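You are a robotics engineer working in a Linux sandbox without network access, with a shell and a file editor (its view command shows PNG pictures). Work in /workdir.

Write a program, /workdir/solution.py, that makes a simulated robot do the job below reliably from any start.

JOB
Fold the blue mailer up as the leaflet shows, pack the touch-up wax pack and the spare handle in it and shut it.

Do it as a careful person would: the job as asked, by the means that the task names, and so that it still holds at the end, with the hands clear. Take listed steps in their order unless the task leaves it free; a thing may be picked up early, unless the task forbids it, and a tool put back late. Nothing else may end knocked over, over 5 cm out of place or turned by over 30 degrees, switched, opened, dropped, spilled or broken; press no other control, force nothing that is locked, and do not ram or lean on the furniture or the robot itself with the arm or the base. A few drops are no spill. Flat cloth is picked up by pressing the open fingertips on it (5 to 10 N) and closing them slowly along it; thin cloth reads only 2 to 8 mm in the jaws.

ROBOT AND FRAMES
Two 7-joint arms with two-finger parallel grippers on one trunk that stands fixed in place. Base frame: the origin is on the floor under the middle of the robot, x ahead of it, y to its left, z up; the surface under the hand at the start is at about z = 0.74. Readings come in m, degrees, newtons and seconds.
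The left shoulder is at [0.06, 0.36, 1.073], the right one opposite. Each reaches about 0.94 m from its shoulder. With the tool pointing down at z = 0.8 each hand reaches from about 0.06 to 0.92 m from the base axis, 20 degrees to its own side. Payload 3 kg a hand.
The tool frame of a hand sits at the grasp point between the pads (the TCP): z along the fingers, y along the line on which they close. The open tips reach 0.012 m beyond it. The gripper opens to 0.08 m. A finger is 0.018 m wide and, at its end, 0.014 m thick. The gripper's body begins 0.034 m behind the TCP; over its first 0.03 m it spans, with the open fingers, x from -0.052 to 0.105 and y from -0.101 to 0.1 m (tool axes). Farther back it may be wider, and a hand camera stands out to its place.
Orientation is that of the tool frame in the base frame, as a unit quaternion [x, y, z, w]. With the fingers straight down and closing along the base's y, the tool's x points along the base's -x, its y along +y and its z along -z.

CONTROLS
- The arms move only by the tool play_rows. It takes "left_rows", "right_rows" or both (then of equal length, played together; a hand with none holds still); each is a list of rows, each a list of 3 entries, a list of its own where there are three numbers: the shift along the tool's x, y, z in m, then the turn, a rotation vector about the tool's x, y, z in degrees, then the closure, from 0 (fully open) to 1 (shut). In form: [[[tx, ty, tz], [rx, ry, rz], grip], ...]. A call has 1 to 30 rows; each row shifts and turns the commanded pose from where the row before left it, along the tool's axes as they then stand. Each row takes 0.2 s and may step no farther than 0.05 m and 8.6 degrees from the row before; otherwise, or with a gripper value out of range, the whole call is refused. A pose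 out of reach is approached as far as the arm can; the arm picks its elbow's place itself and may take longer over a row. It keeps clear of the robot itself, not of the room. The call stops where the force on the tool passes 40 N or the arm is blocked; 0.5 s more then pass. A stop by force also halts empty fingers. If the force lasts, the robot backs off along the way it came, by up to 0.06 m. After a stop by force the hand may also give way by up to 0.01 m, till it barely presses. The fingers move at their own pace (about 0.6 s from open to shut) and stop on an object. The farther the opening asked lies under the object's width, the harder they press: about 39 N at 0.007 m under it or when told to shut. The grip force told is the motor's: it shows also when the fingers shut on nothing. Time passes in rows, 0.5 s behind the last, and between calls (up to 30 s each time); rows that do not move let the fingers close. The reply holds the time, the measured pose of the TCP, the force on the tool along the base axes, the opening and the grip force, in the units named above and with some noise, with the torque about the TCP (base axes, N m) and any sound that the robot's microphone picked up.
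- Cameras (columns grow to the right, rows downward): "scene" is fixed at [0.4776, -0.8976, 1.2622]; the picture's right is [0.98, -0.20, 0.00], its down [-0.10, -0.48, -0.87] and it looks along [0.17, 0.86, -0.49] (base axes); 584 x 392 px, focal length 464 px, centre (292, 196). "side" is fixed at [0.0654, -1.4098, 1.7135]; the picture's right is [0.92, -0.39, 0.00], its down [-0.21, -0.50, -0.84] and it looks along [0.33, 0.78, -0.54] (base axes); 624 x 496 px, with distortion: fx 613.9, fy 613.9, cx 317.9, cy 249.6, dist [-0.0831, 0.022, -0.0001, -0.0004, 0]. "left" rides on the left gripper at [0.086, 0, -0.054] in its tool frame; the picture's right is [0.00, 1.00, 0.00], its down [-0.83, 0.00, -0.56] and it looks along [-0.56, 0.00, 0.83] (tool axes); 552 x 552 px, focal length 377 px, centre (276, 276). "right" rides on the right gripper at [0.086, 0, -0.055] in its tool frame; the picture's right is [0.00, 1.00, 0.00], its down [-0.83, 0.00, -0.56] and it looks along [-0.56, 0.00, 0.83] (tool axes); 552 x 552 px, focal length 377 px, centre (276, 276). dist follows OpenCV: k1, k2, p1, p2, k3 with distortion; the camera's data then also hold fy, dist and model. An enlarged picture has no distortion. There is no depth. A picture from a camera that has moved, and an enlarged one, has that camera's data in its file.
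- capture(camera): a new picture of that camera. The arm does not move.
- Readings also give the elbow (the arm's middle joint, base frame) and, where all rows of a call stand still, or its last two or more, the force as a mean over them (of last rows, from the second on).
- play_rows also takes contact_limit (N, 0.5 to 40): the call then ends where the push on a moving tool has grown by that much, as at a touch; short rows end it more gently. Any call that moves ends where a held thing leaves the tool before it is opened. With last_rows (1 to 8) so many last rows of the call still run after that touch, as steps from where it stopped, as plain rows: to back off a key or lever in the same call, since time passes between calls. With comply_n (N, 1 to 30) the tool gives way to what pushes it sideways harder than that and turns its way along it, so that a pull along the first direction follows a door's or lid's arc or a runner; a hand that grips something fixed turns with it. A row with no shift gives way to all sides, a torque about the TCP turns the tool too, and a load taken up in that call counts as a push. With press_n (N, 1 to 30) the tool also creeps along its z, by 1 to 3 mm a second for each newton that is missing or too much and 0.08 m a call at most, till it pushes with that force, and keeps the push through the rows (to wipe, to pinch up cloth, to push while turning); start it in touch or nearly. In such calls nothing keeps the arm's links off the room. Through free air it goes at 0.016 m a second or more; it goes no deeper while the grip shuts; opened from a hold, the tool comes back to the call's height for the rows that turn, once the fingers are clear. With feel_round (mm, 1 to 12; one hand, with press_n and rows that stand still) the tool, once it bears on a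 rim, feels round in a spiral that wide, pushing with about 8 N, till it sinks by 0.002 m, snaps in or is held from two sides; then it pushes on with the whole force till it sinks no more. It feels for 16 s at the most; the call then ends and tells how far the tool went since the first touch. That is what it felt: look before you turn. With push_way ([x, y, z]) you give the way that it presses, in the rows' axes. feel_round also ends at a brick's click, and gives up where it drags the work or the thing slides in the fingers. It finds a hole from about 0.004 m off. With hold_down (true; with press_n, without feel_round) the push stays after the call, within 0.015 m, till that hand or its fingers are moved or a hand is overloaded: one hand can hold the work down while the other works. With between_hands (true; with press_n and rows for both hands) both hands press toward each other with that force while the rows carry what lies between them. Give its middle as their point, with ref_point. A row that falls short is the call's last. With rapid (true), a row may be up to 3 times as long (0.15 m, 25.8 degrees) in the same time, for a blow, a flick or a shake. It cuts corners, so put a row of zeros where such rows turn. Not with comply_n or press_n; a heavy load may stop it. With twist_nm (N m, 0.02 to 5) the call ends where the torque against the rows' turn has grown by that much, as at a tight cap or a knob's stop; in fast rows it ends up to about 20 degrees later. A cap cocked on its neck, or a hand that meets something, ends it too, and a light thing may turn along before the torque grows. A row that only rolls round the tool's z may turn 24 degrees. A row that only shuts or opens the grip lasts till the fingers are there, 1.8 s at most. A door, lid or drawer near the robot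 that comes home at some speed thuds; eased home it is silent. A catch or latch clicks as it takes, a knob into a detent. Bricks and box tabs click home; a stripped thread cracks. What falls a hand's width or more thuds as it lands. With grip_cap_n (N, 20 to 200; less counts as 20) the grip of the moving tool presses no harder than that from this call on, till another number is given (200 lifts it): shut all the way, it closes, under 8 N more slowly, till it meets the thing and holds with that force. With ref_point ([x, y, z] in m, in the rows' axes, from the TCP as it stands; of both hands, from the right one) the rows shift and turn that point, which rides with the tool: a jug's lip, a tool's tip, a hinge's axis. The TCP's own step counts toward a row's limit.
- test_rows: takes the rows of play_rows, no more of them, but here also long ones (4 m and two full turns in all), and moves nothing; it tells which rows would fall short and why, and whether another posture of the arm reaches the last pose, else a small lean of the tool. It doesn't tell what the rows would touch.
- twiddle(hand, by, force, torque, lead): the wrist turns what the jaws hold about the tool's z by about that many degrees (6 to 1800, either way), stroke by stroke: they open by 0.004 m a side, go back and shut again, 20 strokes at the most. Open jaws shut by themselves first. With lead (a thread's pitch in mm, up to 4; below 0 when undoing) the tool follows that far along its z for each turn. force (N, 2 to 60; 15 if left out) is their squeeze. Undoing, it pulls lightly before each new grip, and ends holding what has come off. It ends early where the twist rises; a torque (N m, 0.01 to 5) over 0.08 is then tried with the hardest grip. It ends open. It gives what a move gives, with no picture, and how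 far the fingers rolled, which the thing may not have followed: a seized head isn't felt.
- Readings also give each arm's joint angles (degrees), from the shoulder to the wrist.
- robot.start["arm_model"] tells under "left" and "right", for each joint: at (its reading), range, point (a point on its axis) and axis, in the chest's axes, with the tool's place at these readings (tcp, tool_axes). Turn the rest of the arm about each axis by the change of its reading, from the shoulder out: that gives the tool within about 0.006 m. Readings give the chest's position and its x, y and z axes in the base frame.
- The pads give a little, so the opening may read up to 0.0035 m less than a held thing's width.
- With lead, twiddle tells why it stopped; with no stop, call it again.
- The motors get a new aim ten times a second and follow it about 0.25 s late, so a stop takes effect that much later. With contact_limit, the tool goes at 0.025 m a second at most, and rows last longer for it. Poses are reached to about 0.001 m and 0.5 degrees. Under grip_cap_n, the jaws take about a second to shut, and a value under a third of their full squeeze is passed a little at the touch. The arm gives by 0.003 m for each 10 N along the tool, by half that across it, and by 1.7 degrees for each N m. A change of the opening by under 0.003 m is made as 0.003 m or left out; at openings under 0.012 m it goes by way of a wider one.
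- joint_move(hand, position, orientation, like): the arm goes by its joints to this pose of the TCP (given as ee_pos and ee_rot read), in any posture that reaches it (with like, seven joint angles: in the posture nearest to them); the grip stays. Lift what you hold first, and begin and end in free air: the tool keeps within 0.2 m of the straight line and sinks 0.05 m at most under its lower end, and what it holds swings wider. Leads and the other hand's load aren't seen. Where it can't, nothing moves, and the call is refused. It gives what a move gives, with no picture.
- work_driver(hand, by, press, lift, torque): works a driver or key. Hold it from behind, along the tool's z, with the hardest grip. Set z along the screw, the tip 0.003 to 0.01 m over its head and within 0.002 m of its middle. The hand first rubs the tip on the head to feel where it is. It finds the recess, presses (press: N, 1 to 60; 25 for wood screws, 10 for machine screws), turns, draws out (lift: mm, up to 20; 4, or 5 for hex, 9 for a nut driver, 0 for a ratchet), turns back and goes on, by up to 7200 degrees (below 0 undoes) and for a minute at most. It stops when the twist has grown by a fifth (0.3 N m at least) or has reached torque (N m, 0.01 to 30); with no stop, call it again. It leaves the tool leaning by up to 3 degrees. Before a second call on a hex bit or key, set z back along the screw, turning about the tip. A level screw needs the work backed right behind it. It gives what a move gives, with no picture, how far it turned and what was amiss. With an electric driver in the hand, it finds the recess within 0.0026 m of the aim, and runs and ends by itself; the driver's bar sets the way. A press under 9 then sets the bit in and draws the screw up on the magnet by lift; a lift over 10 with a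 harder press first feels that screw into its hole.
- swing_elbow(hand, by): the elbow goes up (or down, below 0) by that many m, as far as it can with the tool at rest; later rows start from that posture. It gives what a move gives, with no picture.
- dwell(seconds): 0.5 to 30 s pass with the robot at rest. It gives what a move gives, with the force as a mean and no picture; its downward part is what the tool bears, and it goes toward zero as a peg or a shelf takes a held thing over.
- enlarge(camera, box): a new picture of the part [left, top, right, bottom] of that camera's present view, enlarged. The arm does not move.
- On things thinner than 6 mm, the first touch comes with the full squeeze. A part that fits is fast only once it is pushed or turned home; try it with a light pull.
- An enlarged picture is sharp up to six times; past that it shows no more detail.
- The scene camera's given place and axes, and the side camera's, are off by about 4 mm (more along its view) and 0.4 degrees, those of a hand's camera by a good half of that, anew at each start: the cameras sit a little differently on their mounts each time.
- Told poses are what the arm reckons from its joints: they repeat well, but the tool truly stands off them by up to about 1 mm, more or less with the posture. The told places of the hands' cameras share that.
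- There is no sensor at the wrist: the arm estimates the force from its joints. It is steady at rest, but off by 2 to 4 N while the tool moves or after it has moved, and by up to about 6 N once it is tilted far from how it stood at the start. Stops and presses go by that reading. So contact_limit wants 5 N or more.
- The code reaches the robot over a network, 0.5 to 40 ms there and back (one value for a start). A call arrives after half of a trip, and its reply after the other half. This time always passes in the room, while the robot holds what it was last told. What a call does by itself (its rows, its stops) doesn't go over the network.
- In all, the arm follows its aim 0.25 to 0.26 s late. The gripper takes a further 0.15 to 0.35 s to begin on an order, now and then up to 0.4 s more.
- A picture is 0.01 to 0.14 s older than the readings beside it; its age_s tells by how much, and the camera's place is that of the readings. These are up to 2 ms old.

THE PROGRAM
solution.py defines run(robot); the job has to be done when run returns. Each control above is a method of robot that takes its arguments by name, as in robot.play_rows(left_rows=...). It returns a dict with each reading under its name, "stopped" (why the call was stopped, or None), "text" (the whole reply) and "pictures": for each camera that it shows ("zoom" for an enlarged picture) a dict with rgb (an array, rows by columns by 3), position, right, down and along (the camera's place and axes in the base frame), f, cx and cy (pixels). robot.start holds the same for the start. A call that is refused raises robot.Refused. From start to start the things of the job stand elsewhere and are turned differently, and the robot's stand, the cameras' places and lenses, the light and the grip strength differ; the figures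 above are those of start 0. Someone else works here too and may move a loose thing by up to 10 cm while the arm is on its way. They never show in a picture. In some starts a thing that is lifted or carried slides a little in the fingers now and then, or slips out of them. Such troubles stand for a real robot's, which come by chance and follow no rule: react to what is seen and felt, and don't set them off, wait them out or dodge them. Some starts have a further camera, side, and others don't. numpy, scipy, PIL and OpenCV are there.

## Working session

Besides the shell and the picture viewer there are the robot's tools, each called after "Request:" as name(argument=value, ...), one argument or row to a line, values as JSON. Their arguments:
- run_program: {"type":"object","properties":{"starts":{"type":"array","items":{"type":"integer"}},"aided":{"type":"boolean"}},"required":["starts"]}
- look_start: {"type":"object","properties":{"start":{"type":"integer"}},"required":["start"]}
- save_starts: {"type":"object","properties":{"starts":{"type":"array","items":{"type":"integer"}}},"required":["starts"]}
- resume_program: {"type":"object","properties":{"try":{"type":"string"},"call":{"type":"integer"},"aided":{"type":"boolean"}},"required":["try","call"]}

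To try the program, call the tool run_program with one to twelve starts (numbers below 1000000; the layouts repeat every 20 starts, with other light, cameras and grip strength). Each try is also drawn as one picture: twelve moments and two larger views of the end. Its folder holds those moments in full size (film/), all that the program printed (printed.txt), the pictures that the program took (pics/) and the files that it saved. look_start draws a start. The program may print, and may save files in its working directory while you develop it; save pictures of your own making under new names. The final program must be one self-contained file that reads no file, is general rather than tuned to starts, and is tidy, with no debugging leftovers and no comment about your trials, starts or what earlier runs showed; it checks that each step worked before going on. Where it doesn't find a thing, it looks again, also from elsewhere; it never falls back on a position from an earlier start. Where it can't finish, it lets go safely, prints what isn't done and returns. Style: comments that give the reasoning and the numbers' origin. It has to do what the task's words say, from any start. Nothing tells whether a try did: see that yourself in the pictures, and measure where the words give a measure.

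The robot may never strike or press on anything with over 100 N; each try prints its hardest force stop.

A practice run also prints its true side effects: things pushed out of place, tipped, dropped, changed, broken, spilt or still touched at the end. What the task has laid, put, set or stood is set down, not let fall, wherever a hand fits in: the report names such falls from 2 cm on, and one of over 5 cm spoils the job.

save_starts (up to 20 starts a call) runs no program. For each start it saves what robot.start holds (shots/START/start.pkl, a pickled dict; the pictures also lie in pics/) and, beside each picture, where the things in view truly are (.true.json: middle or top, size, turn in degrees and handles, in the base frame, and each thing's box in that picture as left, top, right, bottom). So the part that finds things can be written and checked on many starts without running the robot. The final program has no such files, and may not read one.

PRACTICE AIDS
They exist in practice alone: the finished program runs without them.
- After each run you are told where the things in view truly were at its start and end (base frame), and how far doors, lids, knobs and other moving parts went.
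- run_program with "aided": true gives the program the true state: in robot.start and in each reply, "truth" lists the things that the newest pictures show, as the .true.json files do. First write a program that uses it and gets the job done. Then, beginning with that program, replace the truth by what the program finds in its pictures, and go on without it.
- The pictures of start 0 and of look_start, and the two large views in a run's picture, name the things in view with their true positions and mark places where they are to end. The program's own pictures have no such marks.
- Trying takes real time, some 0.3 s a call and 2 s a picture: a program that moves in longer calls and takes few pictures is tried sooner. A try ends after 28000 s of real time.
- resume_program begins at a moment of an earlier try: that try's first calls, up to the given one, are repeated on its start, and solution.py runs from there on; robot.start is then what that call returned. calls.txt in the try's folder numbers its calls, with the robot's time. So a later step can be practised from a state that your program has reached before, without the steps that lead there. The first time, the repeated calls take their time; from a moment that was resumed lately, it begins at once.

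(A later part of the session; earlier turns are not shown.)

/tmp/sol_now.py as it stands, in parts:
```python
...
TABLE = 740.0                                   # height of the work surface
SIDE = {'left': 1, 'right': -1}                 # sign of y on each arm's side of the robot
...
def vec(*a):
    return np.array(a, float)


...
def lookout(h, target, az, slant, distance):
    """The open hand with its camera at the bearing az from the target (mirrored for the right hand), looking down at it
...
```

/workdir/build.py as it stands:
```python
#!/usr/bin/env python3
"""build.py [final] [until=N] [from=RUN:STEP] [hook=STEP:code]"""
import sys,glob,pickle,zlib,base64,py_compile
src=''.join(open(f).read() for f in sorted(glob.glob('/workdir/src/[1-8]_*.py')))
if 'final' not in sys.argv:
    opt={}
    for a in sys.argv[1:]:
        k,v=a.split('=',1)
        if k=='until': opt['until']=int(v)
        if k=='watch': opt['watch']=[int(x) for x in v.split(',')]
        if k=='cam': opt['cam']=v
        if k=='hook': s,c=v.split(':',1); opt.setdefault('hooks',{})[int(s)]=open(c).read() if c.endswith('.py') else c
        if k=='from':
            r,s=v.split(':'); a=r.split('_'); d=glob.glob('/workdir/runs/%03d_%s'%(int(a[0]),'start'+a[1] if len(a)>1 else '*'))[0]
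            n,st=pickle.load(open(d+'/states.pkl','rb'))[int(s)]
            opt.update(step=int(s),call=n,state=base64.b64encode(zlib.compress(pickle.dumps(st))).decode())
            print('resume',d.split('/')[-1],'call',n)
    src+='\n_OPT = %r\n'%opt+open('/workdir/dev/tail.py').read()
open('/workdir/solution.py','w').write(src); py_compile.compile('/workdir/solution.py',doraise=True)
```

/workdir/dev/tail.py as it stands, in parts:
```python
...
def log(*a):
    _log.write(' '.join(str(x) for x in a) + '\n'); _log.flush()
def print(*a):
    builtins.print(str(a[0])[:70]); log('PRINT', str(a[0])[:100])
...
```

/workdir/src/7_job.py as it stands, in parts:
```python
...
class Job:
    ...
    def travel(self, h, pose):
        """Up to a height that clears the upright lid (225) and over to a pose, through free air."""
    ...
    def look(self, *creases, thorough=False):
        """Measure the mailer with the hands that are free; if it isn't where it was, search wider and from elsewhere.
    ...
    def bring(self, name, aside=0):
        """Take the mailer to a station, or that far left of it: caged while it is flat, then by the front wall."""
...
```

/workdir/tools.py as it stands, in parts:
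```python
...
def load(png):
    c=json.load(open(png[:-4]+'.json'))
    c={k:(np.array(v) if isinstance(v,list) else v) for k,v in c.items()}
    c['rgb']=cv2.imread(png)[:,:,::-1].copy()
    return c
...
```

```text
truly, parts that move: blue mailer left lid wing turns from 90 (shut) to 0 (open) degrees: 0 at the start, -0.1 to 164.2 on the way, 94.2 at the end; blue mailer tuck flap turns from 90 (shut) to 0 (open) degrees: -0 at the start, -0 to 119.8 on the way, 88.3 at the end; blue mailer lid turns from 90 (shut) to 0 (open) degrees: -0 at the start, -105.3 to 91.3 on the way, 91.3 at the end; blue mailer right inner wall turns from 90 (shut) to 0 (open) degrees: 0 at the start, 0 to 108.7 on the way, 91 at the end; blue mailer left back ear turns from 90 (shut) to 0 (open) degrees: 0 at the start, -26.2 to 154 on the way, 89.5 at the end; blue mailer right wall top turns from 90 (shut) to 0 (open) degrees: 0 at the start, -0.1 to 93.8 on the way, 88.3 at the end; blue mailer right outer wall turns from 90 (shut) to 0 (open) degrees: -0 at the start, -1.6 to 90.4 on the way, 89.5 at the end; blue mailer right front ear turns from 90 (shut) to 0 (open) degrees: -0 at the start, -0.9 to 153 on the way, 89.5 at the end
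The mailer is folded, packed and shut.

start 329: the program ran to its end; ended at 981 s after 573 calls; force stops 0; side effects: none; picture: runs/093_start329/film.png
truly, at the start (base frame, m): blue mailer middle [0.667, -0.207, 0.741], turned 26.0 degrees; touch-up wax pack middle [0.681, -0.496, 0.749], turned -21.0 degrees; blue mailer inside top [0.666, -0.203, 0.743], turned 26.0 degrees; spare handle middle [0.691, 0.175, 0.749], turned 66.0 degrees; blue mailer right lid wing middle [0.687, -0.01, 0.741], turned to 0.0 degrees (shut 90.0, open 0.0); blue mailer tuck flap middle [0.558, 0.014, 0.741], turned to -0.0 degrees (shut 90.0, open 0.0); blue mailer lid middle [0.593, -0.057, 0.741], turned to -0.0 degrees (shut 90.0, open 0.0); blue mailer right back ear middle [0.733, -0.082, 0.741], turned to 0.0 degrees (shut 90.0, open 0.0); blue mailer back wall middle [0.63, -0.131, 0.741], turned to -0.0 degrees (shut 90.0, open 0.0); blue mailer left lid wing middle [0.5, -0.102, 0.741], turned to 0.0 degrees (shut 90.0, open 0.0); blue mailer right outer wall middle [0.779, -0.152, 0.741], turned to -0.0 degrees (shut 90.0, open 0.0); blue mailer left back ear middle [0.529, -0.183, 0.741], turned to 0.0 degrees (shut 90.0, open 0.0); blue mailer right wall top middle [0.809, -0.137, 0.741], turned to 0.0 degrees (shut 90.0, open 0.0); blue mailer right inner wall middle [0.839, -0.123, 0.741], turned to 0.0 degrees (shut 90.0, open 0.0); blue mailer left outer wall middle [0.556, -0.262, 0.741], turned to -0.0 degrees (shut 90.0, open 0.0); blue mailer right front ear middle [0.806, -0.231, 0.741], turned to -0.0 degrees (shut 90.0, open 0.0)
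truly, at the end (base frame, m): blue mailer middle [0.635, -0.001, 0.741], turned -89.0 degrees; touch-up wax pack middle [0.647, -0.003, 0.752], turned 90.0 degrees; blue mailer inside top [0.639, -0.001, 0.743], turned -89.0 degrees; spare handle middle [0.612, 0.0, 0.76], turned 89.0 degrees; blue mailer right wall top middle [0.636, -0.091, 0.803], turned to 88.3 degrees (shut 90.0, open 0.0); blue mailer left wall top middle [0.633, 0.089, 0.803], turned to 88.3 degrees (shut 90.0, open 0.0); blue mailer right back ear middle [0.666, -0.091, 0.77], turned to 89.5 degrees (shut 90.0, open 0.0); blue mailer left back ear middle [0.663, 0.089, 0.77], turned to 89.5 degrees (shut 90.0, open 0.0); blue mailer right lid wing middle [0.637, -0.083, 0.778], turned to 91.7 degrees (shut 90.0, open 0.0); blue mailer right outer wall middle [0.636, -0.095, 0.772], turned to 89.5 degrees (shut 90.0, open 0.0); blue mailer left lid wing middle [0.634, 0.08, 0.778], turned to 91.8 degrees (shut 90.0, open 0.0); blue mailer right inner wall middle [0.636, -0.088, 0.773], turned to 91.0 degrees (shut 90.0, open 0.0); blue mailer left outer wall middle [0.633, 0.092, 0.772], turned to 89.5 degrees (shut 90.0, open 0.0); blue mailer left inner wall middle [0.633, 0.085, 0.773], turned to 91.0 degrees (shut 90.0, open 0.0); blue mailer right front ear middle [0.605, -0.092, 0.771], turned to 89.5 degrees (shut 90.0, open 0.0); blue mailer lid middle [0.635, -0.001, 0.8], turned to 91.1 degrees (shut 90.0, open 0.0)
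truly, parts that move: blue mailer right lid wing turns from 90 (shut) to 0 (open) degrees: 0 at the start, 0 to 159.7 on the way, 91.7 at the end; blue mailer tuck flap turns from 90 (shut) to 0 (open) degrees: -0 at the start, -0 to 116.2 on the way, 88.4 at the end; blue mailer lid turns from 90 (shut) to 0 (open) degrees: -0 at the start, -106.2 to 91.2 on the way, 91.1 at the end; blue mailer right back ear turns from 90 (shut) to 0 (open) degrees: 0 at the start, -27.8 to 148.5 on the way, 89.5 at the end; blue mailer back wall turns from 90 (shut) to 0 (open) degrees: -0 at the start, -0 to 148.4 on the way, 91.2 at the end; blue mailer left lid wing turns from 90 (shut) to 0 (open) degrees: 0 at the start, 0 to 159.8 on the way, 91.8 at the end; blue mailer right outer wall turns from 90 (shut) to 0 (open) degrees: -0 at the start, -0 to 90.4 on the way, 89.5 at the end; blue mailer left back ear turns from 90 (shut) to 0 (open) degrees: 0 at the start, -27.8 to 148.6 on the way, 89.5 at the end
The mailer is folded, packed and shut.
```

```bash
cd /workdir && ./build.py final >/dev/null; grep -h "nip" runs/093_start*/log.txt | awk '{print $3,$5}' | sort | uniq -c | tr '\n' ';'; echo; grep -h "^==\|^END" runs/093_start*/log.txt | sed 's/.*peak=\([0-9]*\).*/\1/' | sort -n | tail -3; echo; sed -n '/packing the handle/,$p' runs/093_start321/log.txt | grep -vE "(handle|pack) [0-9] \([^)]*\) 0\.[0-6]" | cut -c1-230; echo; sed -n '/packing the wax/,$p' runs/093_start329/log.txt | grep -vE "(handle|pack) [0-9] \([^)]*\) 0\.[0-6]" | cut -c1-150
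```

```text
      1 36 33.50;      1 36 34.20;      1 36 34.30;      1 36 34.50;      3 36 34.60;     12 36 34.70;      2 36 34.80;      1 36 34.90;      1 36 35.00;      1 36 35.50;      2 4.5 5.10;      2 4.5 5.20;      7 4.5 5.30;     13 4.5 5.40;      1 4.5 5.50;      2 4.5 5.60;
32
32
32

== 19 packing the handle  #554 t=918 peak=4
  v85,86 0.83 0s (604.5 -1.6 -90.1) F88 L-60 B89 be+89 be-89 fe-89 fe+89 o+90 t+88 i+91 o-90 t-88 i-91 w-92 w+95 T61
  v87 handle 2 (687.4 412.3 -179.4) 0.94 
  nip left 4.5 -> 5.40 F 27 z-axis [0.0, 0.0, -1.0] True
  STOP #571 stopped in row 4 (left hand): the held thing left the tool; the commanded pose is now the  [ 0.6  0.9 -0.3] [-0.4 -0.9  0.5]
PRINT packing the handle: stopped in row 4 (left hand): the held thing left the tool; the commanded pose i
  v88,89 0.82 0s (604.4 -1.5 -90.1) F88 L-60 B89 be+89 be-89 fe-89 fe+89 o+90 t+88 i+91 o-90 t-88 i-91 w-92 w+95 T61
  v91,92 0.83 0s (604.4 -1.5 -90.1) F88 L-60 B89 be+89 be-89 fe-89 fe+89 o+90 t+88 i+91 o-90 t-88 i-91 w-92 w+95 T60
  v93,94,95,96 handle 2 (681.1 402.3 -178.2) 0.86 
  v97 handle 2 (682.0 403.1 -178.7) 0.94 
  nip left 4.5 -> 5.40 F 27 z-axis [0.0, 0.0, -1.0] True
  v98 0.89 0s (604.3 0.9 -90.2) F88 L-61 B89 be+89 be-89 fe-89 fe+89 o+90 t+88 i+91 o-90 t-88 i-91 w-92 w+93 T61
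  STOP #616 stopped in row 9 (left hand): the held thing left the tool; the commanded pose is now the  [ 0.3  1.1 -0.2] [-1.4 -0.5  0.5]
PRINT packing the handle: stopped in row 9 (left hand): the held thing left the tool; the commanded pose i
  v99,100 0.83 0s (604.4 -1.4 -90.1) F88 L-60 B89 be+89 be-89 fe-89 fe+89 o+90 t+88 i+91 o-90 t-88 i-91 w-92 w+95 T60
  v102,103 0.82 0s (604.5 -1.3 -90.1) F88 L-60 B89 be+89 be-89 fe-89 fe+89 o+90 t+88 i+91 o-90 t-88 i-91 w-92 w+95 T60
  v104,105,106,107 handle 2 (589.6 203.6 95.0) 0.74 
  v108,109 0.83 0s (604.5 -1.4 -90.1) F88 L-60 B89 be+89 be-89 fe-89 fe+89 o+90 t+88 i+91 o-90 t-88 i-91 w-92 w+95 T60
  v110 0.88 0s (604.3 1.0 -90.1) F88 L-61 B89 be+89 be-89 fe-89 fe+89 o+90 t+88 i+91 o-90 t-88 i-91 w-93 w+93 T61
  #665 left hand out of reach, approached as far as the arm can: row 3 (row 3: the arm would meet the other arm; short by 0.019 m and 0.0 degrees) [0.513, -0.114, 0.985] [97.5, 47.3, -65.3, 91.4, 34.4, 73.6, -62.9] [0.552, -0.277,
PRINT packing the handle: the left hand fell short of its aim
  #666 left hand out of reach, approached as far as the arm can: row 1 [0.514, -0.114, 0.985] [97.4, 47.3, -65.3, 91.4, 34.4, 73.6, -62.8] [0.552, -0.277, 1.022] [0.2, -7.0, 5.8, 136.0, 20.1, 47.4, -82.0]
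  #667 left hand out of reach, approached as far as the arm can: row 1 (row 1: the arm would meet the other arm; short by 0.008 m and 0.0 degrees) [0.514, -0.114, 0.985] [97.4, 47.3, -65.3, 91.4, 34.4, 73.6, -62.8] [0.552, -0.277,
  #668 left hand out of reach, approached as far as the arm can: row 1 (row 1: the arm would meet the other arm; short by 0.005 m and 0.0 degrees) [0.513, -0.114, 0.988] [97.5, 47.1, -65.4, 91.2, 34.2, 73.9, -62.8] [0.552, -0.278,
  #671 left hand out of reach, approached as far as the arm can: row 1 [0.513, -0.043, 1.01] [83.6, 21.8, -44.2, 105.2, 6.7, 64.1, -52.1] [0.552, -0.277, 1.022] [0.2, -7.0, 5.8, 136.0, 20.1, 47.4, -82.0]
  v111,112 0.82 0s (602.8 -149.0 -89.7) F88 L-58 B89 be+89 be-89 fe-89 fe+89 o+90 t+88 i+91 o-90 t-88 i-91 w-92 w+95 T60
  v113 handle 2 (588.4 202.5 95.2) 0.94 
  nip left 4.5 -> 5.40 F 29 z-axis [0.0, 0.0, -1.0] True
  v114,115 0.82 0s (602.7 -149.1 -89.8) F88 L-58 B89 be+89 be-89 fe-89 fe+89 o+90 t+88 i+91 o-90 t-88 i-91 w-92 w+95 T60
  v116 0.87 0s (602.2 -146.7 -89.7) F88 L-60 B89 be+89 be-89 fe-89 fe+89 o+90 t+88 i+91 o-90 t-88 i-91 w-93 w+93 T60
  v117,118 0.82 0s (601.0 0.5 -89.7) F88 L-58 B89 be+89 be-89 fe-89 fe+89 o+90 t+88 i+91 o-90 t-88 i-91 w-92 w+95 T60
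  v119 handle 2 (622.3 427.1 -179.6) 0.94 
  nip left 4.5 -> 5.40 F 28 z-axis [0.0, 0.0, -1.0] True
  v120 0.88 0s (601.2 3.1 -89.9) F88 L-59 B89 be+89 be-89 fe-89 fe+89 o+90 t+88 i+91 o-90 t-88 i-91 w-92 w+93 T61
== 20 shutting the lid  #741 t=1162 peak=8
  v122,123 0.82 1s (601.4 0.8 -89.7) F88 L-58 B89 be+89 be-89 fe-89 fe+89 o+90 t+88 i+91 o-90 t-88 i-91 w-92 w+95 T60
  v124 0.85 0s (601.5 3.1 -89.9) F88 L-59 B89 be+89 be-89 fe-89 fe+89 o+90 t+88 i+91 o-90 t-88 i-91 w-92 w+93 T61
  v125 0.87 0s (601.7 3.0 -90.0) F88 L-59 B89 be+89 be-89 fe-89 fe+89 o+90 t+88 i+91 o-90 t-88 i-91 w-93 w+93 T61
  v126 0.65 0s (602.1 3.4 -90.8) F88 L20 B89 be+89 be-89 fe-89 fe+89 o+90 t+88 i+91 o-90 t-88 i-91 w-93 w+94 T60
  v127,128 0.74 1s (599.3 0.6 -90.5) F88 L93 B89 be+89 be-89 fe-89 fe+89 o+90 t+88 i+91 o-90 t-88 i-91 w-92 w+92 T88
  v129,130 0.69 1s (597.5 -0.0 -90.3) F88 L91 B89 be+89 be-89 fe-89 fe+89 o+90 t+88 i+91 o-90 t-88 i-91 w-92 w+92 T88
PRINT The mailer is folded, packed and shut.
END #787 t=1240 peak=17 cpu=33

== 18 packing the wax pack  #460 t=814 peak=3
  v70,71 0.81 0s (633.8 -0.2 -89.2) F88 L-60 B89 be+89 be-89 fe-89 fe+89 o+90 t+88 i+91 o-90 t-88 i-91 w-92 w+92 T61
  v72 wax pack 0 (679.8 -496.6 159.6) 0.99 
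  v72 wax pack 1 (672.6 -490.2 164.8) 0.77 
  nip right 36 -> 34.60 F 24 z-axis [0.0, 0.0, -1.0] True
  v73 0.89 0s (633.4 -2.8 -88.9) F88 L-61 B89 be+89 be-89 fe-89 fe+89 o+90 t+88 i+91 o-90 t-88 i-91 w-90 w+93 T61
== 19 packing the handle  #487 t=851 peak=3
  v75,76 0.81 0s (634.0 -0.4 -89.2) F88 L-59 B89 be+89 be-89 fe-89 fe+89 o+90 t+88 i+91 o-90 t-88 i-91 w-91 w+92 T61
  v77 handle 2 (691.4 410.9 -1.4) 0.84 
  STOP #502 stopped in row 1 (left hand): the held thing left the tool; the commanded pose is now the  [-0.8  0.   1. ] [-0.9  0.4  1. ]
  nip left 4.5 -> 5.30 F 31 z-axis [0.0, 0.0, -1.0] True
  v78 0.89 0s (634.7 1.4 -89.5) F88 L-60 B89 be+89 be-89 fe-89 fe+89 o+90 t+88 i+91 o-90 t-88 i-91 w-91 w+91 T62
  STOP #509 stopped in row 14 (left hand): the force on the tool changed by as much as was asked; the  [-0.3  0.1 -0.8] [-1.   0.2  0.9]
== 20 shutting the lid  #515 t=891 peak=4
  v80,81 0.80 1s (635.2 -0.2 -89.2) F88 L-59 B89 be+89 be-89 fe-89 fe+89 o+90 t+88 i+91 o-90 t-88 i-91 w-92 w+91 T61
  v82 0.83 0s (636.1 1.1 -89.5) F88 L-60 B89 be+89 be-89 fe-89 fe+89 o+90 t+88 i+91 o-90 t-88 i-91 w-91 w+91 T62
  v83 0.82 0s (636.6 1.3 -89.5) F88 L-59 B89 be+89 be-89 fe-89 fe+89 o+90 t+88 i+91 o-90 t-88 i-91 w-94 w+91 T62
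  v84 0.64 0s (636.3 0.9 -90.2) F88 L21 B89 be+89 be-89 fe-89 fe+89 o+90 t+88 i+91 o-90 t-88 i-91 w-94 w+92 T60
  v85,86 0.75 1s (634.4 -0.3 -89.3) F88 L93 B89 be+89 be-89 fe-89 fe+89 o+90 t+88 i+91 o-90 t-88 i-91 w-92 w+92 T88
  v87,88 0.65 1s (632.9 -1.0 -89.2) F88 L91 B89 be+89 be-89 fe-89 fe+89 o+90 t+88 i+91 o-90 t-88 i-91 w-92 w+92 T88
PRINT The mailer is folded, packed and shut.
END #573 t=981 peak=18 cpu=25
```

```bash
cd /workdir && ./p.py 4 420 93_329:77 93_329:78 93_329:79 93_329:82 93_321:101 93_321:110 93_321:113 93_321:121; python3 - <<'E'
import pickle,numpy as np
tr=pickle.load(open('runs/093_start329/trace.pkl','rb'))
for n,name,t,r in tr:
    if 496<=n<=512 and 'left_width' in r: print(n,name,round(t,1),np.round(np.array(r['left_ee_pos'])*1000,1),round(r['left_width']*1000,1),r['left_gripper_force'],r['left_wrist_force'])
E
grep -n "def recover" -A42 src/7_job.py; sed -n '/def bring/,/^    def [a-z_]*(self, [^n]/p' src/7_job.py | head -50
```

```text
496 dwell 863.7 [689.7 397.  831.7] 80.2 0.0 [-1.7, 1.5, 0.1]
498 play_rows 865.1 [690.8 397.5 831.7] 80.2 0.1 [-1.5, 1.0, 0.4]
499 play_rows 866.4 [690.4 396.9 787.1] 24.7 0.1 [-1.4, 1.2, -0.3]
500 play_rows 867.9 [691.  396.9 762.2] 24.7 0.1 [-0.7, -0.1, 1.2]
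501 play_rows 869.0 [691.  396.9 762.2] 9.5 0.2 [-0.7, 0.0, 1.1]
502 play_rows 870.4 [691.  397.  762.1] 5.3 30.7 [-0.8, 0.0, 1.0]
503 play_rows 871.1 [691.  397.  762.1] 5.3 31.0 [-0.8, 0.0, 0.9]
504 play_rows 871.8 [691.  397.  762.1] 5.3 30.6 [-0.9, 0.0, 1.1]
505 play_rows 875.1 [612.7 289.2 787.4] 5.3 30.7 [-0.8, 1.2, -0.7]
506 dwell 876.2 [612.9 289.3 787.3] 5.3 30.5 [-0.5, 1.2, -0.6]
508 play_rows 880.8 [6.184e+02 7.000e-01 8.367e+02] 5.3 30.4 [-3.6, 0.5, -0.9]
509 play_rows 884.0 [6.195e+02 7.000e-01 7.817e+02] 5.3 30.6 [-0.3, 0.1, -0.8]
510 play_rows 885.2 [6.196e+02 7.000e-01 7.817e+02] 12.2 0.3 [-0.3, -0.1, -0.9]
511 play_rows 886.7 [6.130e+02 6.000e-01 8.262e+02] 12.2 0.0 [-0.3, 0.1, -1.9]
512 play_rows 889.3 [ 634.2   30.4 1006.9] 80.2 0.0 [-1.6, 1.4, -0.8]
739:    def recover(self, item):
740-        """Find an item that has gone astray and make room round it. Tells whether it is in the box already."""
741-        view, M = self.box_view(OTHER[self.used]), self.mailer.frame
742-        across = across_wall(view, M)
743-        if across:
744-            self.fish_out(*across)
745-        elif in_box(item, view, M):
746-            self.tip_back()
747-            return True
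748-        self.look()
749-        with suppress(Trouble):
750-            self.locate(item)
751-        place = self.places[item]
752-        # Next to the box it may lean on the wall or be hidden by it, and the hand, 204 wide, can't get down to it.
753-        if place is None or place.frame.gap(M, 0) < 210:
754-            self.bring('square', -150 * SIDE[nearer_hand(place.frame.c) if place else self.used])
755-            self.places[item] = None
756-        return False
757-
758-    def pack(self, item):
759-        """Lay an item lengthwise in the box. The hand's body, 46 above the fingertips, comes to rest between the front
760-        wall and the lid, and gets lowest when it leans 8 degrees to the front."""
761-        arms = self.arms
762-        self.look()
763-        if self.places[item] is None and self.recover(item):
764-            return
765-        if self.mailer.frame.gap(self.station('square')) > 80:
766-            self.park(item)
767-            self.bring('square')
768-        if not self.handy(item, box_grasp):
769-            self.park(item)
770-        h = self.pick(item, box_grasp)
771-        M, s, lie = self.mailer.frame, -SIDE[h], self.taken[0]
772-        low = hang(lie, SHALLOW) + 25
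773-
774-        def pose(x, z, y=lie.way[0][0]):
775-            return M.pose((x, y, z), hand(outward(s), 8, -90))
776-
777-        # The item stays low till the box has been measured again and only the wall is left to cross.
778-        # At 120 the hand clears the wing.
779-        self.carry_item(h, arms.raised(h, low + 5), pose(s * 290, low), step=20)
780-        self.holder = h
781-        M = self.look()
    def bring(self, name, aside=0):
        """Take the mailer to a station, or that far left of it: caged while it is flat, then by the front wall."""
        goal = self.station(name)
        goal.c[1] += aside
        for _ in range(6):
            M = self.look()
            if M.gap(goal, 270) < 11:           # the tuck flap's corner is 270 out and has 14 to spare at the edge
                return M
            if self.mailer.angles.get('front', 0) < 45:
                self.slide_blank(goal)
                continue
            # Pads that lie square to the wall cling to it when they open, so the hand leans: away from its shoulder,
            # which keeps the wrist bent, unless the reach asks for the other way.
            self.clamp(-35 * self.near, -10 if name == 'square' or goal.c[0] > 715 else 10, upright=False)
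            idle = OTHER[self.holder]
            self.travel(idle, lookout(idle, vec(goal.c[0], SIDE[idle] * 100, TABLE), 105, 42, 420))
            count = int(np.ceil(max(abs(wrap(goal.yaw - M.yaw)) / 5, np.linalg.norm(goal.c - M.c) / 15)))
            way = [Mailer(M.toward(goal, k / count), self.mailer.angles) for k in range(1, count + 1)]
            self.arms.play({self.holder: [clamp_pose(mailer, *self.clamped, g=0) for mailer in way]})
            self.mailer = way[-1]
            self.release()
        raise Trouble('the mailer does not get to its place')

    def press_on(self, h, at, R, g, force):
```

View /workdir/view/a.png

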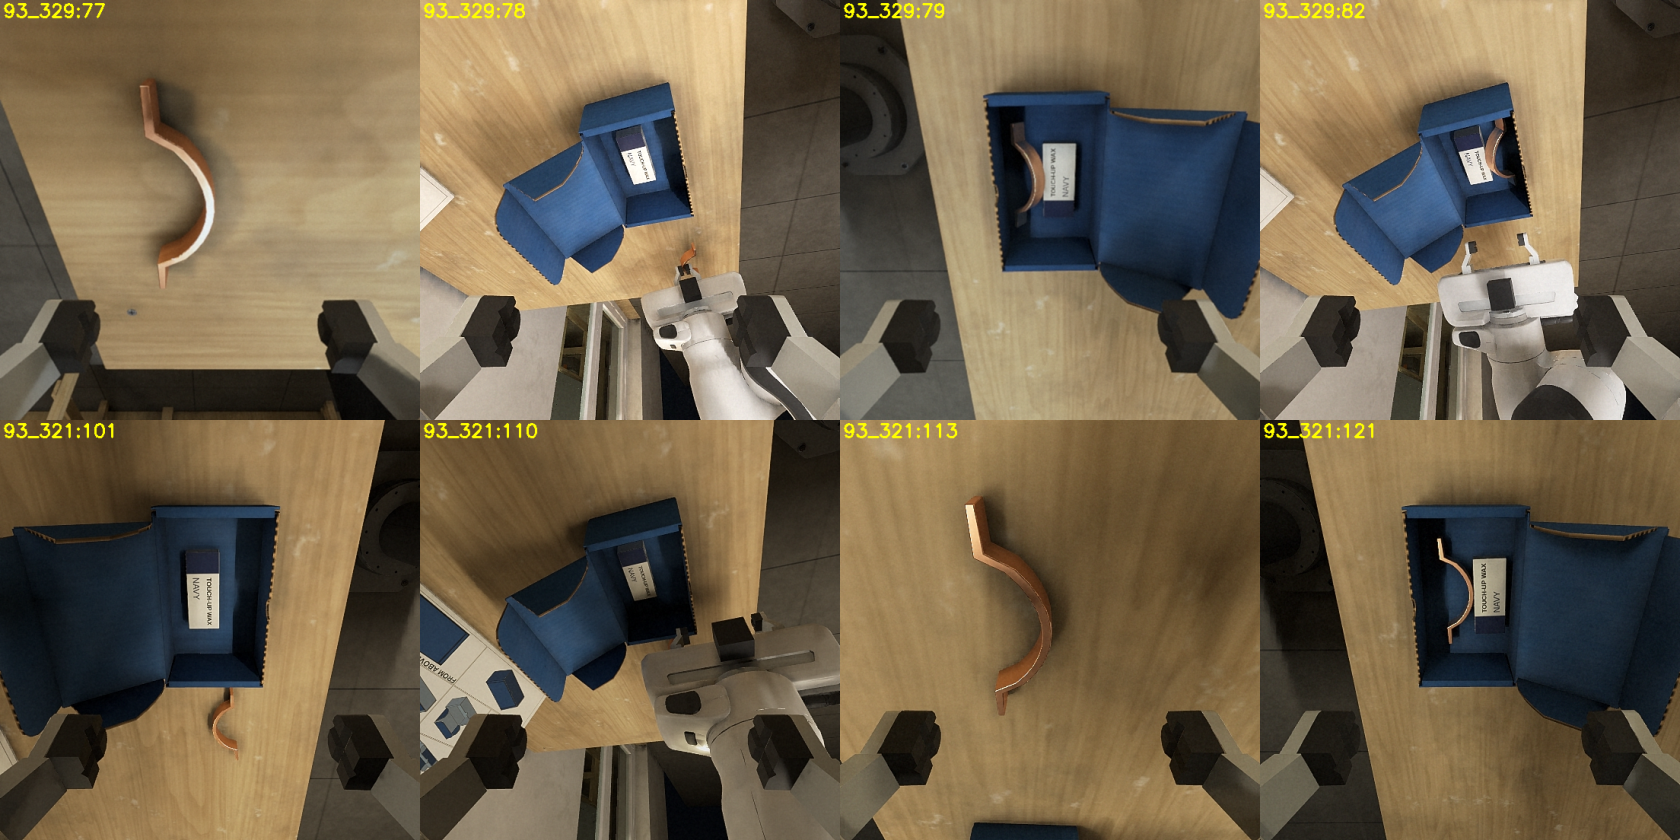

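```bash
cd /workdir && python3 - <<'E'
def sub(f,a,b):
    s=open(f).read(); assert s.count(a)==1,(f,a,s.count(a)); open(f,'w').write(s.replace(a,b))
sub('src/7_job.py','''            self.travel(idle, lookout(idle, vec(goal.c[0], SIDE[idle] * 100, TABLE), 105, 42, 420))
''','''            room = 100 + max(0, SIDE[idle] * aside)         # the idle hand gives way to a box that comes to its side
            self.travel(idle, lookout(idle, vec(goal.c[0], SIDE[idle] * room, TABLE), 105, 42, 420))
''')
E
cat > /tmp/h1.py <<'E'
for a in (-150, 0, 150, 0):
    log('HOOK aside', a); job.bring('square', a); job.look()
E
./build.py from=93_321:19 hook=19:/tmp/h1.py until=20
```

```text
resume 093_start321 call 554
```

Request:
resume_program(
  try="093_start321",
  call=554,
)

```text
start 321: the program ran to its end; ended at 1084 s after 139 calls; force stops 0; side effects: none; picture: runs/094_start321/film.png
truly, at the start (base frame, m): blue mailer middle [0.618, 0.028, 0.741], turned -172.0 degrees; touch-up wax pack middle [0.531, -0.269, 0.749], turned -47.0 degrees; blue mailer inside top [0.618, 0.024, 0.743], turned -172.0 degrees; spare handle middle [0.684, 0.35, 0.749], turned 131.0 degrees; blue mailer front wall middle [0.606, 0.112, 0.741], turned to 0.0 degrees (shut 90.0, open 0.0); blue mailer right front ear middle [0.493, 0.094, 0.741], turned to -0.0 degrees (shut 90.0, open 0.0); blue mailer tuck flap middle [0.654, -0.216, 0.741], turned to -0.0 degrees (shut 90.0, open 0.0); blue mailer left front ear middle [0.718, 0.127, 0.741], turned to -0.0 degrees (shut 90.0, open 0.0); blue mailer right lid wing middle [0.539, -0.153, 0.741], turned to 0.0 degrees (shut 90.0, open 0.0); blue mailer lid middle [0.643, -0.137, 0.741], turned to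 -0.0 degrees (shut 90.0, open 0.0); blue mailer right outer wall middle [0.495, 0.01, 0.741], turned to -0.0 degrees (shut 90.0, open 0.0); blue mailer right wall top middle [0.462, 0.005, 0.741], turned to -0.0 degrees (shut 90.0, open 0.0); blue mailer right inner wall middle [0.429, 0.0, 0.741], turned to -0.0 degrees (shut 90.0, open 0.0); blue mailer left lid wing middle [0.746, -0.122, 0.741], turned to 0.0 degrees (shut 90.0, open 0.0); blue mailer back wall middle [0.63, -0.055, 0.741], turned to -0.0 degrees (shut 90.0, open 0.0); blue mailer right back ear middle [0.518, -0.071, 0.741], turned to 0.0 degrees (shut 90.0, open 0.0)
truly, at the end (base frame, m): blue mailer middle [0.599, 0.001, 0.741], turned -90.0 degrees; touch-up wax pack middle [0.626, -0.002, 0.752], turned 90.0 degrees; blue mailer inside top [0.603, 0.001, 0.743], turned -90.0 degrees; spare handle middle [0.591, 0.004, 0.752], turned 91.0 degrees; blue mailer left lid wing middle [0.688, 0.082, 0.849], turned to 92.3 degrees (shut 90.0, open 0.0); blue mailer tuck flap middle [0.744, 0.001, 0.883], turned to 59.7 degrees (shut 90.0, open 0.0); blue mailer lid middle [0.699, 0.001, 0.829], turned to -58.9 degrees (shut 90.0, open 0.0); blue mailer right lid wing middle [0.688, -0.08, 0.848], turned to 94.6 degrees (shut 90.0, open 0.0); blue mailer left wall top middle [0.599, 0.091, 0.803], turned to 89.1 degrees (shut 90.0, open 0.0); blue mailer right wall top middle [0.6, -0.09, 0.803], turned to 89.3 degrees (shut 90.0, open 0.0); blue mailer left inner wall middle [0.599, 0.087, 0.773], turned to 90.3 degrees (shut 90.0, open 0.0); blue mailer back wall middle [0.654, 0.001, 0.772], turned to 89.4 degrees (shut 90.0, open 0.0); blue mailer left outer wall middle [0.599, 0.094,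 0.772], turned to 89.5 degrees (shut 90.0, open 0.0); blue mailer front wall middle [0.545, 0.001, 0.772], turned to 89.4 degrees (shut 90.0, open 0.0); blue mailer left back ear middle [0.63, 0.091, 0.771], turned to 89.5 degrees (shut 90.0, open 0.0); blue mailer left front ear middle [0.569, 0.091, 0.771], turned to 89.5 degrees (shut 90.0, open 0.0)
truly, parts that move: blue mailer front wall turns from 90 (shut) to 0 (open) degrees: 0 at the start, 0 to 134.2 on the way, 89.4 at the end; blue mailer right front ear turns from 90 (shut) to 0 (open) degrees: -0 at the start, -0.1 to 149.2 on the way, 89.5 at the end; blue mailer tuck flap turns from 90 (shut) to 0 (open) degrees: -0 at the start, -2.7 to 107.6 on the way, 59.7 at the end; blue mailer left front ear turns from 90 (shut) to 0 (open) degrees: -0 at the start, -0.2 to 148.1 on the way, 89.5 at the end; blue mailer right lid wing turns from 90 (shut) to 0 (open) degrees: 0 at the start, -0.2 to 164.8 on the way, 94.6 at the end; blue mailer lid turns from 90 (shut) to 0 (open) degrees: -0 at the start, -107.1 to 15.6 on the way, -58.9 at the end; blue mailer right outer wall turns from 90 (shut) to 0 (open) degrees: -0 at the start, -0.5 to 90.4 on the way, 89.5 at the end; blue mailer right wall top turns from 90 (shut) to 0 (open) degrees: -0 at the start, -0.2 to 98.7 on the way, 89.3 at the end
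```

```bash
cd /workdir && grep -E "HOOK|STOP|PRINT|reach|END|==|Trace|Error" runs/094_start321/log.txt | cut -c1-200; ./build.py final && python3 x/lint.py && diff final_091.py solution.py
```

```text
== 19 packing the handle  #554 t=918 peak=3
HOOK aside -150
HOOK aside 0
HOOK aside 150
HOOK aside 0
== 20 shutting the lid  #693 t=1084 peak=4
END #693 t=1084 peak=0 cpu=5
1945 lines
241,243c241,244
<     def nip(self, h, width, **options):
<         """Shut the jaws on a thing of that width, and tell whether it is there. They stop just short of it first:
<         pads that hit thin card at full pace bite in and don't let go of it. A smaller step than 3 mm isn't made."""
---
>     def nip(self, h, width, more=0, **options):
>         """Shut the jaws on a thing of that width, or up to `more` wider, and tell whether it is there. They stop just
>         short of it first: pads that hit thin card at full pace bite in and don't let go of it. A smaller step than
>         3 mm isn't made."""
247c248,249
<         return abs(self.width(h) - width) < 1.6 + width / 15
---
>         slack = 1.6 + width / 15
>         return -slack < self.width(h) - width < slack + more
1274c1276,1277
<         if not self.arms.nip(h, self.taken[0].width, grip_cap_n=SQUEEZE[item]):
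---
>         # The handle's bow curves across a pad, and so reads 1 more than its thickness, or 2 in a leaning hand.
>         if not self.arms.nip(h, self.taken[0].width, more=2, grip_cap_n=SQUEEZE[item]):
1490c1493,1494
<             self.travel(idle, lookout(idle, vec(goal.c[0], SIDE[idle] * 100, TABLE), 105, 42, 420))
---
>             room = 100 + max(0, SIDE[idle] * aside)         # the idle hand gives way to a box that comes to its side
>             self.travel(idle, lookout(idle, vec(goal.c[0], SIDE[idle] * room, TABLE), 105, 42, 420))
```

Request:
run_program(
  starts=[400,402,404,406,408,411,413,414,417,419],
)

```text
start 400: the program ran to its end; ended at 1156 s after 704 calls; force stops 0; side effects: none; picture: runs/095_start400/film.png
truly, at the start (base frame, m): blue mailer middle [0.578, -0.051, 0.741], turned -142.0 degrees; touch-up wax pack middle [0.622, -0.421, 0.749], turned 110.0 degrees; blue mailer inside top [0.581, -0.055, 0.743], turned -142.0 degrees; spare handle middle [0.597, 0.211, 0.749], turned 175.0 degrees; blue mailer left front ear middle [0.616, 0.084, 0.741], turned to -0.0 degrees (shut 90.0, open 0.0); blue mailer right lid wing middle [0.601, -0.248, 0.741], turned to 0.0 degrees (shut 90.0, open 0.0); blue mailer front wall middle [0.526, 0.015, 0.741], turned to 0.0 degrees (shut 90.0, open 0.0); blue mailer right back ear middle [0.541, -0.187, 0.741], turned to 0.0 degrees (shut 90.0, open 0.0); blue mailer left outer wall middle [0.675, 0.026, 0.741], turned to -0.0 degrees (shut 90.0, open 0.0); blue mailer right wall top middle [0.455, -0.15, 0.741], turned to -0.0 degrees (shut 90.0, open 0.0); blue mailer right inner wall middle [0.429, -0.17, 0.741], turned to -0.0 degrees (shut 90.0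, open 0.0); blue mailer left wall top middle [0.702, 0.047, 0.741], turned to 0.0 degrees (shut 90.0, open 0.0); blue mailer right outer wall middle [0.481, -0.129, 0.741], turned to -0.0 degrees (shut 90.0, open 0.0); blue mailer lid middle [0.682, -0.183, 0.741], turned to -0.0 degrees (shut 90.0, open 0.0); blue mailer left inner wall middle [0.728, 0.067, 0.741], turned to 0.0 degrees (shut 90.0, open 0.0); blue mailer back wall middle [0.631, -0.118, 0.741], turned to -0.0 degrees (shut 90.0, open 0.0)
truly, at the end (base frame, m): blue mailer middle [0.602, -0.006, 0.741], turned -90.0 degrees; touch-up wax pack middle [0.629, -0.01, 0.752], turned -94.0 degrees; blue mailer inside top [0.606, -0.006, 0.743], turned -90.0 degrees; spare handle middle [0.593, -0.004, 0.752], turned 93.0 degrees; blue mailer left wall top middle [0.603, 0.084, 0.803], turned to 88.6 degrees (shut 90.0, open 0.0); blue mailer right wall top middle [0.601, -0.096, 0.803], turned to 87.9 degrees (shut 90.0, open 0.0); blue mailer left back ear middle [0.632, 0.084, 0.77], turned to 89.5 degrees (shut 90.0, open 0.0); blue mailer right back ear middle [0.631, -0.096, 0.77], turned to 89.5 degrees (shut 90.0, open 0.0); blue mailer left lid wing middle [0.603, 0.074, 0.778], turned to 94.3 degrees (shut 90.0, open 0.0); blue mailer right lid wing middle [0.602, -0.087, 0.778], turned to 92.5 degrees (shut 90.0, open 0.0); blue mailer left outer wall middle [0.603, 0.088, 0.772], turned to 89.5 degrees (shut 90.0, open 0.0); blue mailer right outer wall middle [0.601, -0.099, 0.772], turned to 89.5 degrees (shut 90.0, open 0.0); blue mailer left inner wall middle [0.603, 0.08, 0.773], turned to 90.7 degrees (shut 90.0, open 0.0); blue mailer right inner wall middle [0.601, -0.092, 0.773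], turned to 91.4 degrees (shut 90.0, open 0.0); blue mailer left front ear middle [0.572, 0.084, 0.771], turned to 89.5 degrees (shut 90.0, open 0.0); blue mailer right front ear middle [0.571, -0.096, 0.771], turned to 89.5 degrees (shut 90.0, open 0.0)
truly, parts that move: blue mailer left front ear turns from 90 (shut) to 0 (open) degrees: -0 at the start, -2.9 to 153.7 on the way, 89.5 at the end; blue mailer right lid wing turns from 90 (shut) to 0 (open) degrees: 0 at the start, 0 to 161.2 on the way, 92.5 at the end; blue mailer front wall turns from 90 (shut) to 0 (open) degrees: 0 at the start, 0 to 136 on the way, 89.2 at the end; blue mailer right back ear turns from 90 (shut) to 0 (open) degrees: 0 at the start, -28 to 154.1 on the way, 89.5 at the end; blue mailer left outer wall turns from 90 (shut) to 0 (open) degrees: -0 at the start, -0.2 to 90.4 on the way, 89.5 at the end; blue mailer right wall top turns from 90 (shut) to 0 (open) degrees: -0 at the start, -0.2 to 96.5 on the way, 87.9 at the end; blue mailer right inner wall turns from 90 (shut) to 0 (open) degrees: -0 at the start, -0 to 110.9 on the way, 91.4 at the end; blue mailer left wall top turns from 90 (shut) to 0 (open) degrees: 0 at the start, 0 to 99.1 on the way, 88.6 at the end
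setting the handle aside: stopped in row 7 (left hand): the held thing left the tool; the commanded pose is now the measured one
packing the wax pack: stopped in row 13 (right hand): the held thing left the tool; the commanded pose is now the measured one
packing the wax pack: the wax pack is not where it was
The mailer is folded, packed and shut.

start 402: the program ran to its end; ended at 1390 s after 881 calls; force stops 0; side effects: none; picture: runs/095_start402/film.png
truly, at the start (base frame, m): blue mailer middle [0.614, 0.023, 0.741], turned -56.0 degrees; touch-up wax pack middle [0.643, -0.27, 0.749], turned -83.0 degrees; blue mailer inside top [0.618, 0.025, 0.743], turned -56.0 degrees; spare handle middle [0.814, 0.302, 0.749], turned -153.0 degrees; blue mailer right front ear middle [0.609, -0.118, 0.741], turned to -0.0 degrees (shut 90.0, open 0.0); blue mailer right inner wall middle [0.721, -0.135, 0.741], turned to 0.0 degrees (shut 90.0, open 0.0); blue mailer right wall top middle [0.703, -0.108, 0.741], turned to 0.0 degrees (shut 90.0, open 0.0); blue mailer left inner wall middle [0.507, 0.182, 0.741], turned to 0.0 degrees (shut 90.0, open 0.0); blue mailer right outer wall middle [0.684, -0.08, 0.741], turned to -0.0 degrees (shut 90.0, open 0.0); blue mailer left wall top middle [0.526, 0.154, 0.741], turned to 0.0 degrees (shut 90.0, open 0.0); blue mailer front wall middle [0.544, -0.024, 0.741], turned to 0.0 degrees (shut 90.0, open 0.0); blue mailer left back ear middle [0.62, 0.164, 0.741], turned to 0.0 degrees (shut 90.0, open 0.0); blue mailer left outer wall middle [0.545, 0.126, 0.741], turned to -0.0 degrees (shut 90.0, open 0.0); blue mailer left lid wing middle [0.695, 0.204, 0.741], turned to 0.0 degrees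 (shut 90.0, open 0.0); blue mailer left front ear middle [0.482, 0.071, 0.741], turned to -0.0 degrees (shut 90.0, open 0.0); blue mailer right back ear middle [0.747, -0.025, 0.741], turned to 0.0 degrees (shut 90.0, open 0.0)
truly, at the end (base frame, m): blue mailer middle [0.637, -0.002, 0.741], turned -90.0 degrees; touch-up wax pack middle [0.662, -0.005, 0.752], turned 88.0 degrees; blue mailer inside top [0.641, -0.002, 0.743], turned -90.0 degrees; spare handle middle [0.626, 0.001, 0.752], turned -92.0 degrees; blue mailer right wall top middle [0.637, -0.092, 0.803], turned to 88.5 degrees (shut 90.0, open 0.0); blue mailer left wall top middle [0.637, 0.089, 0.803], turned to 88.7 degrees (shut 90.0, open 0.0); blue mailer right back ear middle [0.666, -0.092, 0.77], turned to 89.5 degrees (shut 90.0, open 0.0); blue mailer left back ear middle [0.667, 0.088, 0.77], turned to 89.5 degrees (shut 90.0, open 0.0); blue mailer right lid wing middle [0.638, -0.083, 0.778], turned to 92.5 degrees (shut 90.0, open 0.0); blue mailer left lid wing middle [0.638, 0.08, 0.778], turned to 89.6 degrees (shut 90.0, open 0.0); blue mailer right outer wall middle [0.637, -0.095, 0.772], turned to 89.5 degrees (shut 90.0, open 0.0); blue mailer right inner wall middle [0.637, -0.088, 0.773], turned to 90.8 degrees (shut 90.0, open 0.0); blue mailer left outer wall middle [0.637, 0.092, 0.772], turned to 89.5 degrees (shut 90.0, open 0.0); blue mailer left inner wall middle [0.637, 0.085, 0.773], turned to 90.7 degrees (shut 90.0, open 0.0); blue mailer right front ear middle [0.606, -0.092, 0.771], turned to 89.5 degrees (shut 90.0, open 0.0); blue mailer left front ear middle [0.606, 0.088, 0.771], turned to 89.5 degrees (shut 90.0, open 0.0)
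truly, parts that move: blue mailer right front ear turns from 90 (shut) to 0 (open) degrees: -0 at the start, -0.1 to 155 on the way, 89.5 at the end; blue mailer right inner wall turns from 90 (shut) to 0 (open) degrees: 0 at the start, 0 to 110.9 on the way, 90.8 at the end; blue mailer right wall top turns from 90 (shut) to 0 (open) degrees: 0 at the start, 0 to 97.1 on the way, 88.5 at the end; blue mailer left inner wall turns from 90 (shut) to 0 (open) degrees: 0 at the start, 0 to 104.6 on the way, 90.7 at the end; blue mailer right outer wall turns from 90 (shut) to 0 (open) degrees: -0 at the start, -0 to 90.4 on the way, 89.5 at the end; blue mailer left wall top turns from 90 (shut) to 0 (open) degrees: 0 at the start, -0.2 to 99.4 on the way, 88.7 at the end; blue mailer front wall turns from 90 (shut) to 0 (open) degrees: 0 at the start, 0 to 134.2 on the way, 89.2 at the end; blue mailer left back ear turns from 90 (shut) to 0 (open) degrees: 0 at the start, -27.8 to 149.5 on the way, 89.5 at the end
setting the wax pack aside: stopped in row 7 (right hand): the held thing left the tool; the commanded pose is now the measured one
packing the wax pack: stopped in row 6 (right hand): the held thing left the tool; the commanded pose is now the measured one
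packing the handle: stopped in row 12 (left hand): the held thing left the tool; the commanded pose is now the measured one
packing the handle: stopped in row 8 (left hand): the held thing left the tool; the commanded pose is now the measured one
The mailer is folded, packed and shut.

start 404: the program ran to its end; ended at 1047 s after 623 calls; force stops 0; side effects: none; picture: runs/095_start404/film.png
truly, at the start (base frame, m): blue mailer middle [0.612, -0.032, 0.741], turned -85.0 degrees; touch-up wax pack middle [0.696, -0.341, 0.749], turned 76.0 degrees; blue mailer inside top [0.616, -0.032, 0.743], turned -85.0 degrees; spare handle middle [0.811, 0.152, 0.749], turned -1.0 degrees; blue mailer right front ear middle [0.539, -0.152, 0.741], turned to -0.0 degrees (shut 90.0, open 0.0); blue mailer right inner wall middle [0.628, -0.223, 0.741], turned to 0.0 degrees (shut 90.0, open 0.0); blue mailer right wall top middle [0.625, -0.189, 0.741], turned to 0.0 degrees (shut 90.0, open 0.0); blue mailer right outer wall middle [0.622, -0.156, 0.741], turned to -0.0 degrees (shut 90.0, open 0.0); blue mailer front wall middle [0.528, -0.039, 0.741], turned to 0.0 degrees (shut 90.0, open 0.0); blue mailer right back ear middle [0.704, -0.139, 0.741], turned to 0.0 degrees (shut 90.0, open 0.0); blue mailer left front ear middle [0.52, 0.074, 0.741], turned to -0.0 degrees (shut 90.0, open 0.0); blue mailer back wall middle [0.697, -0.025, 0.741], turned to -0.0 degrees (shut 90.0, open 0.0)
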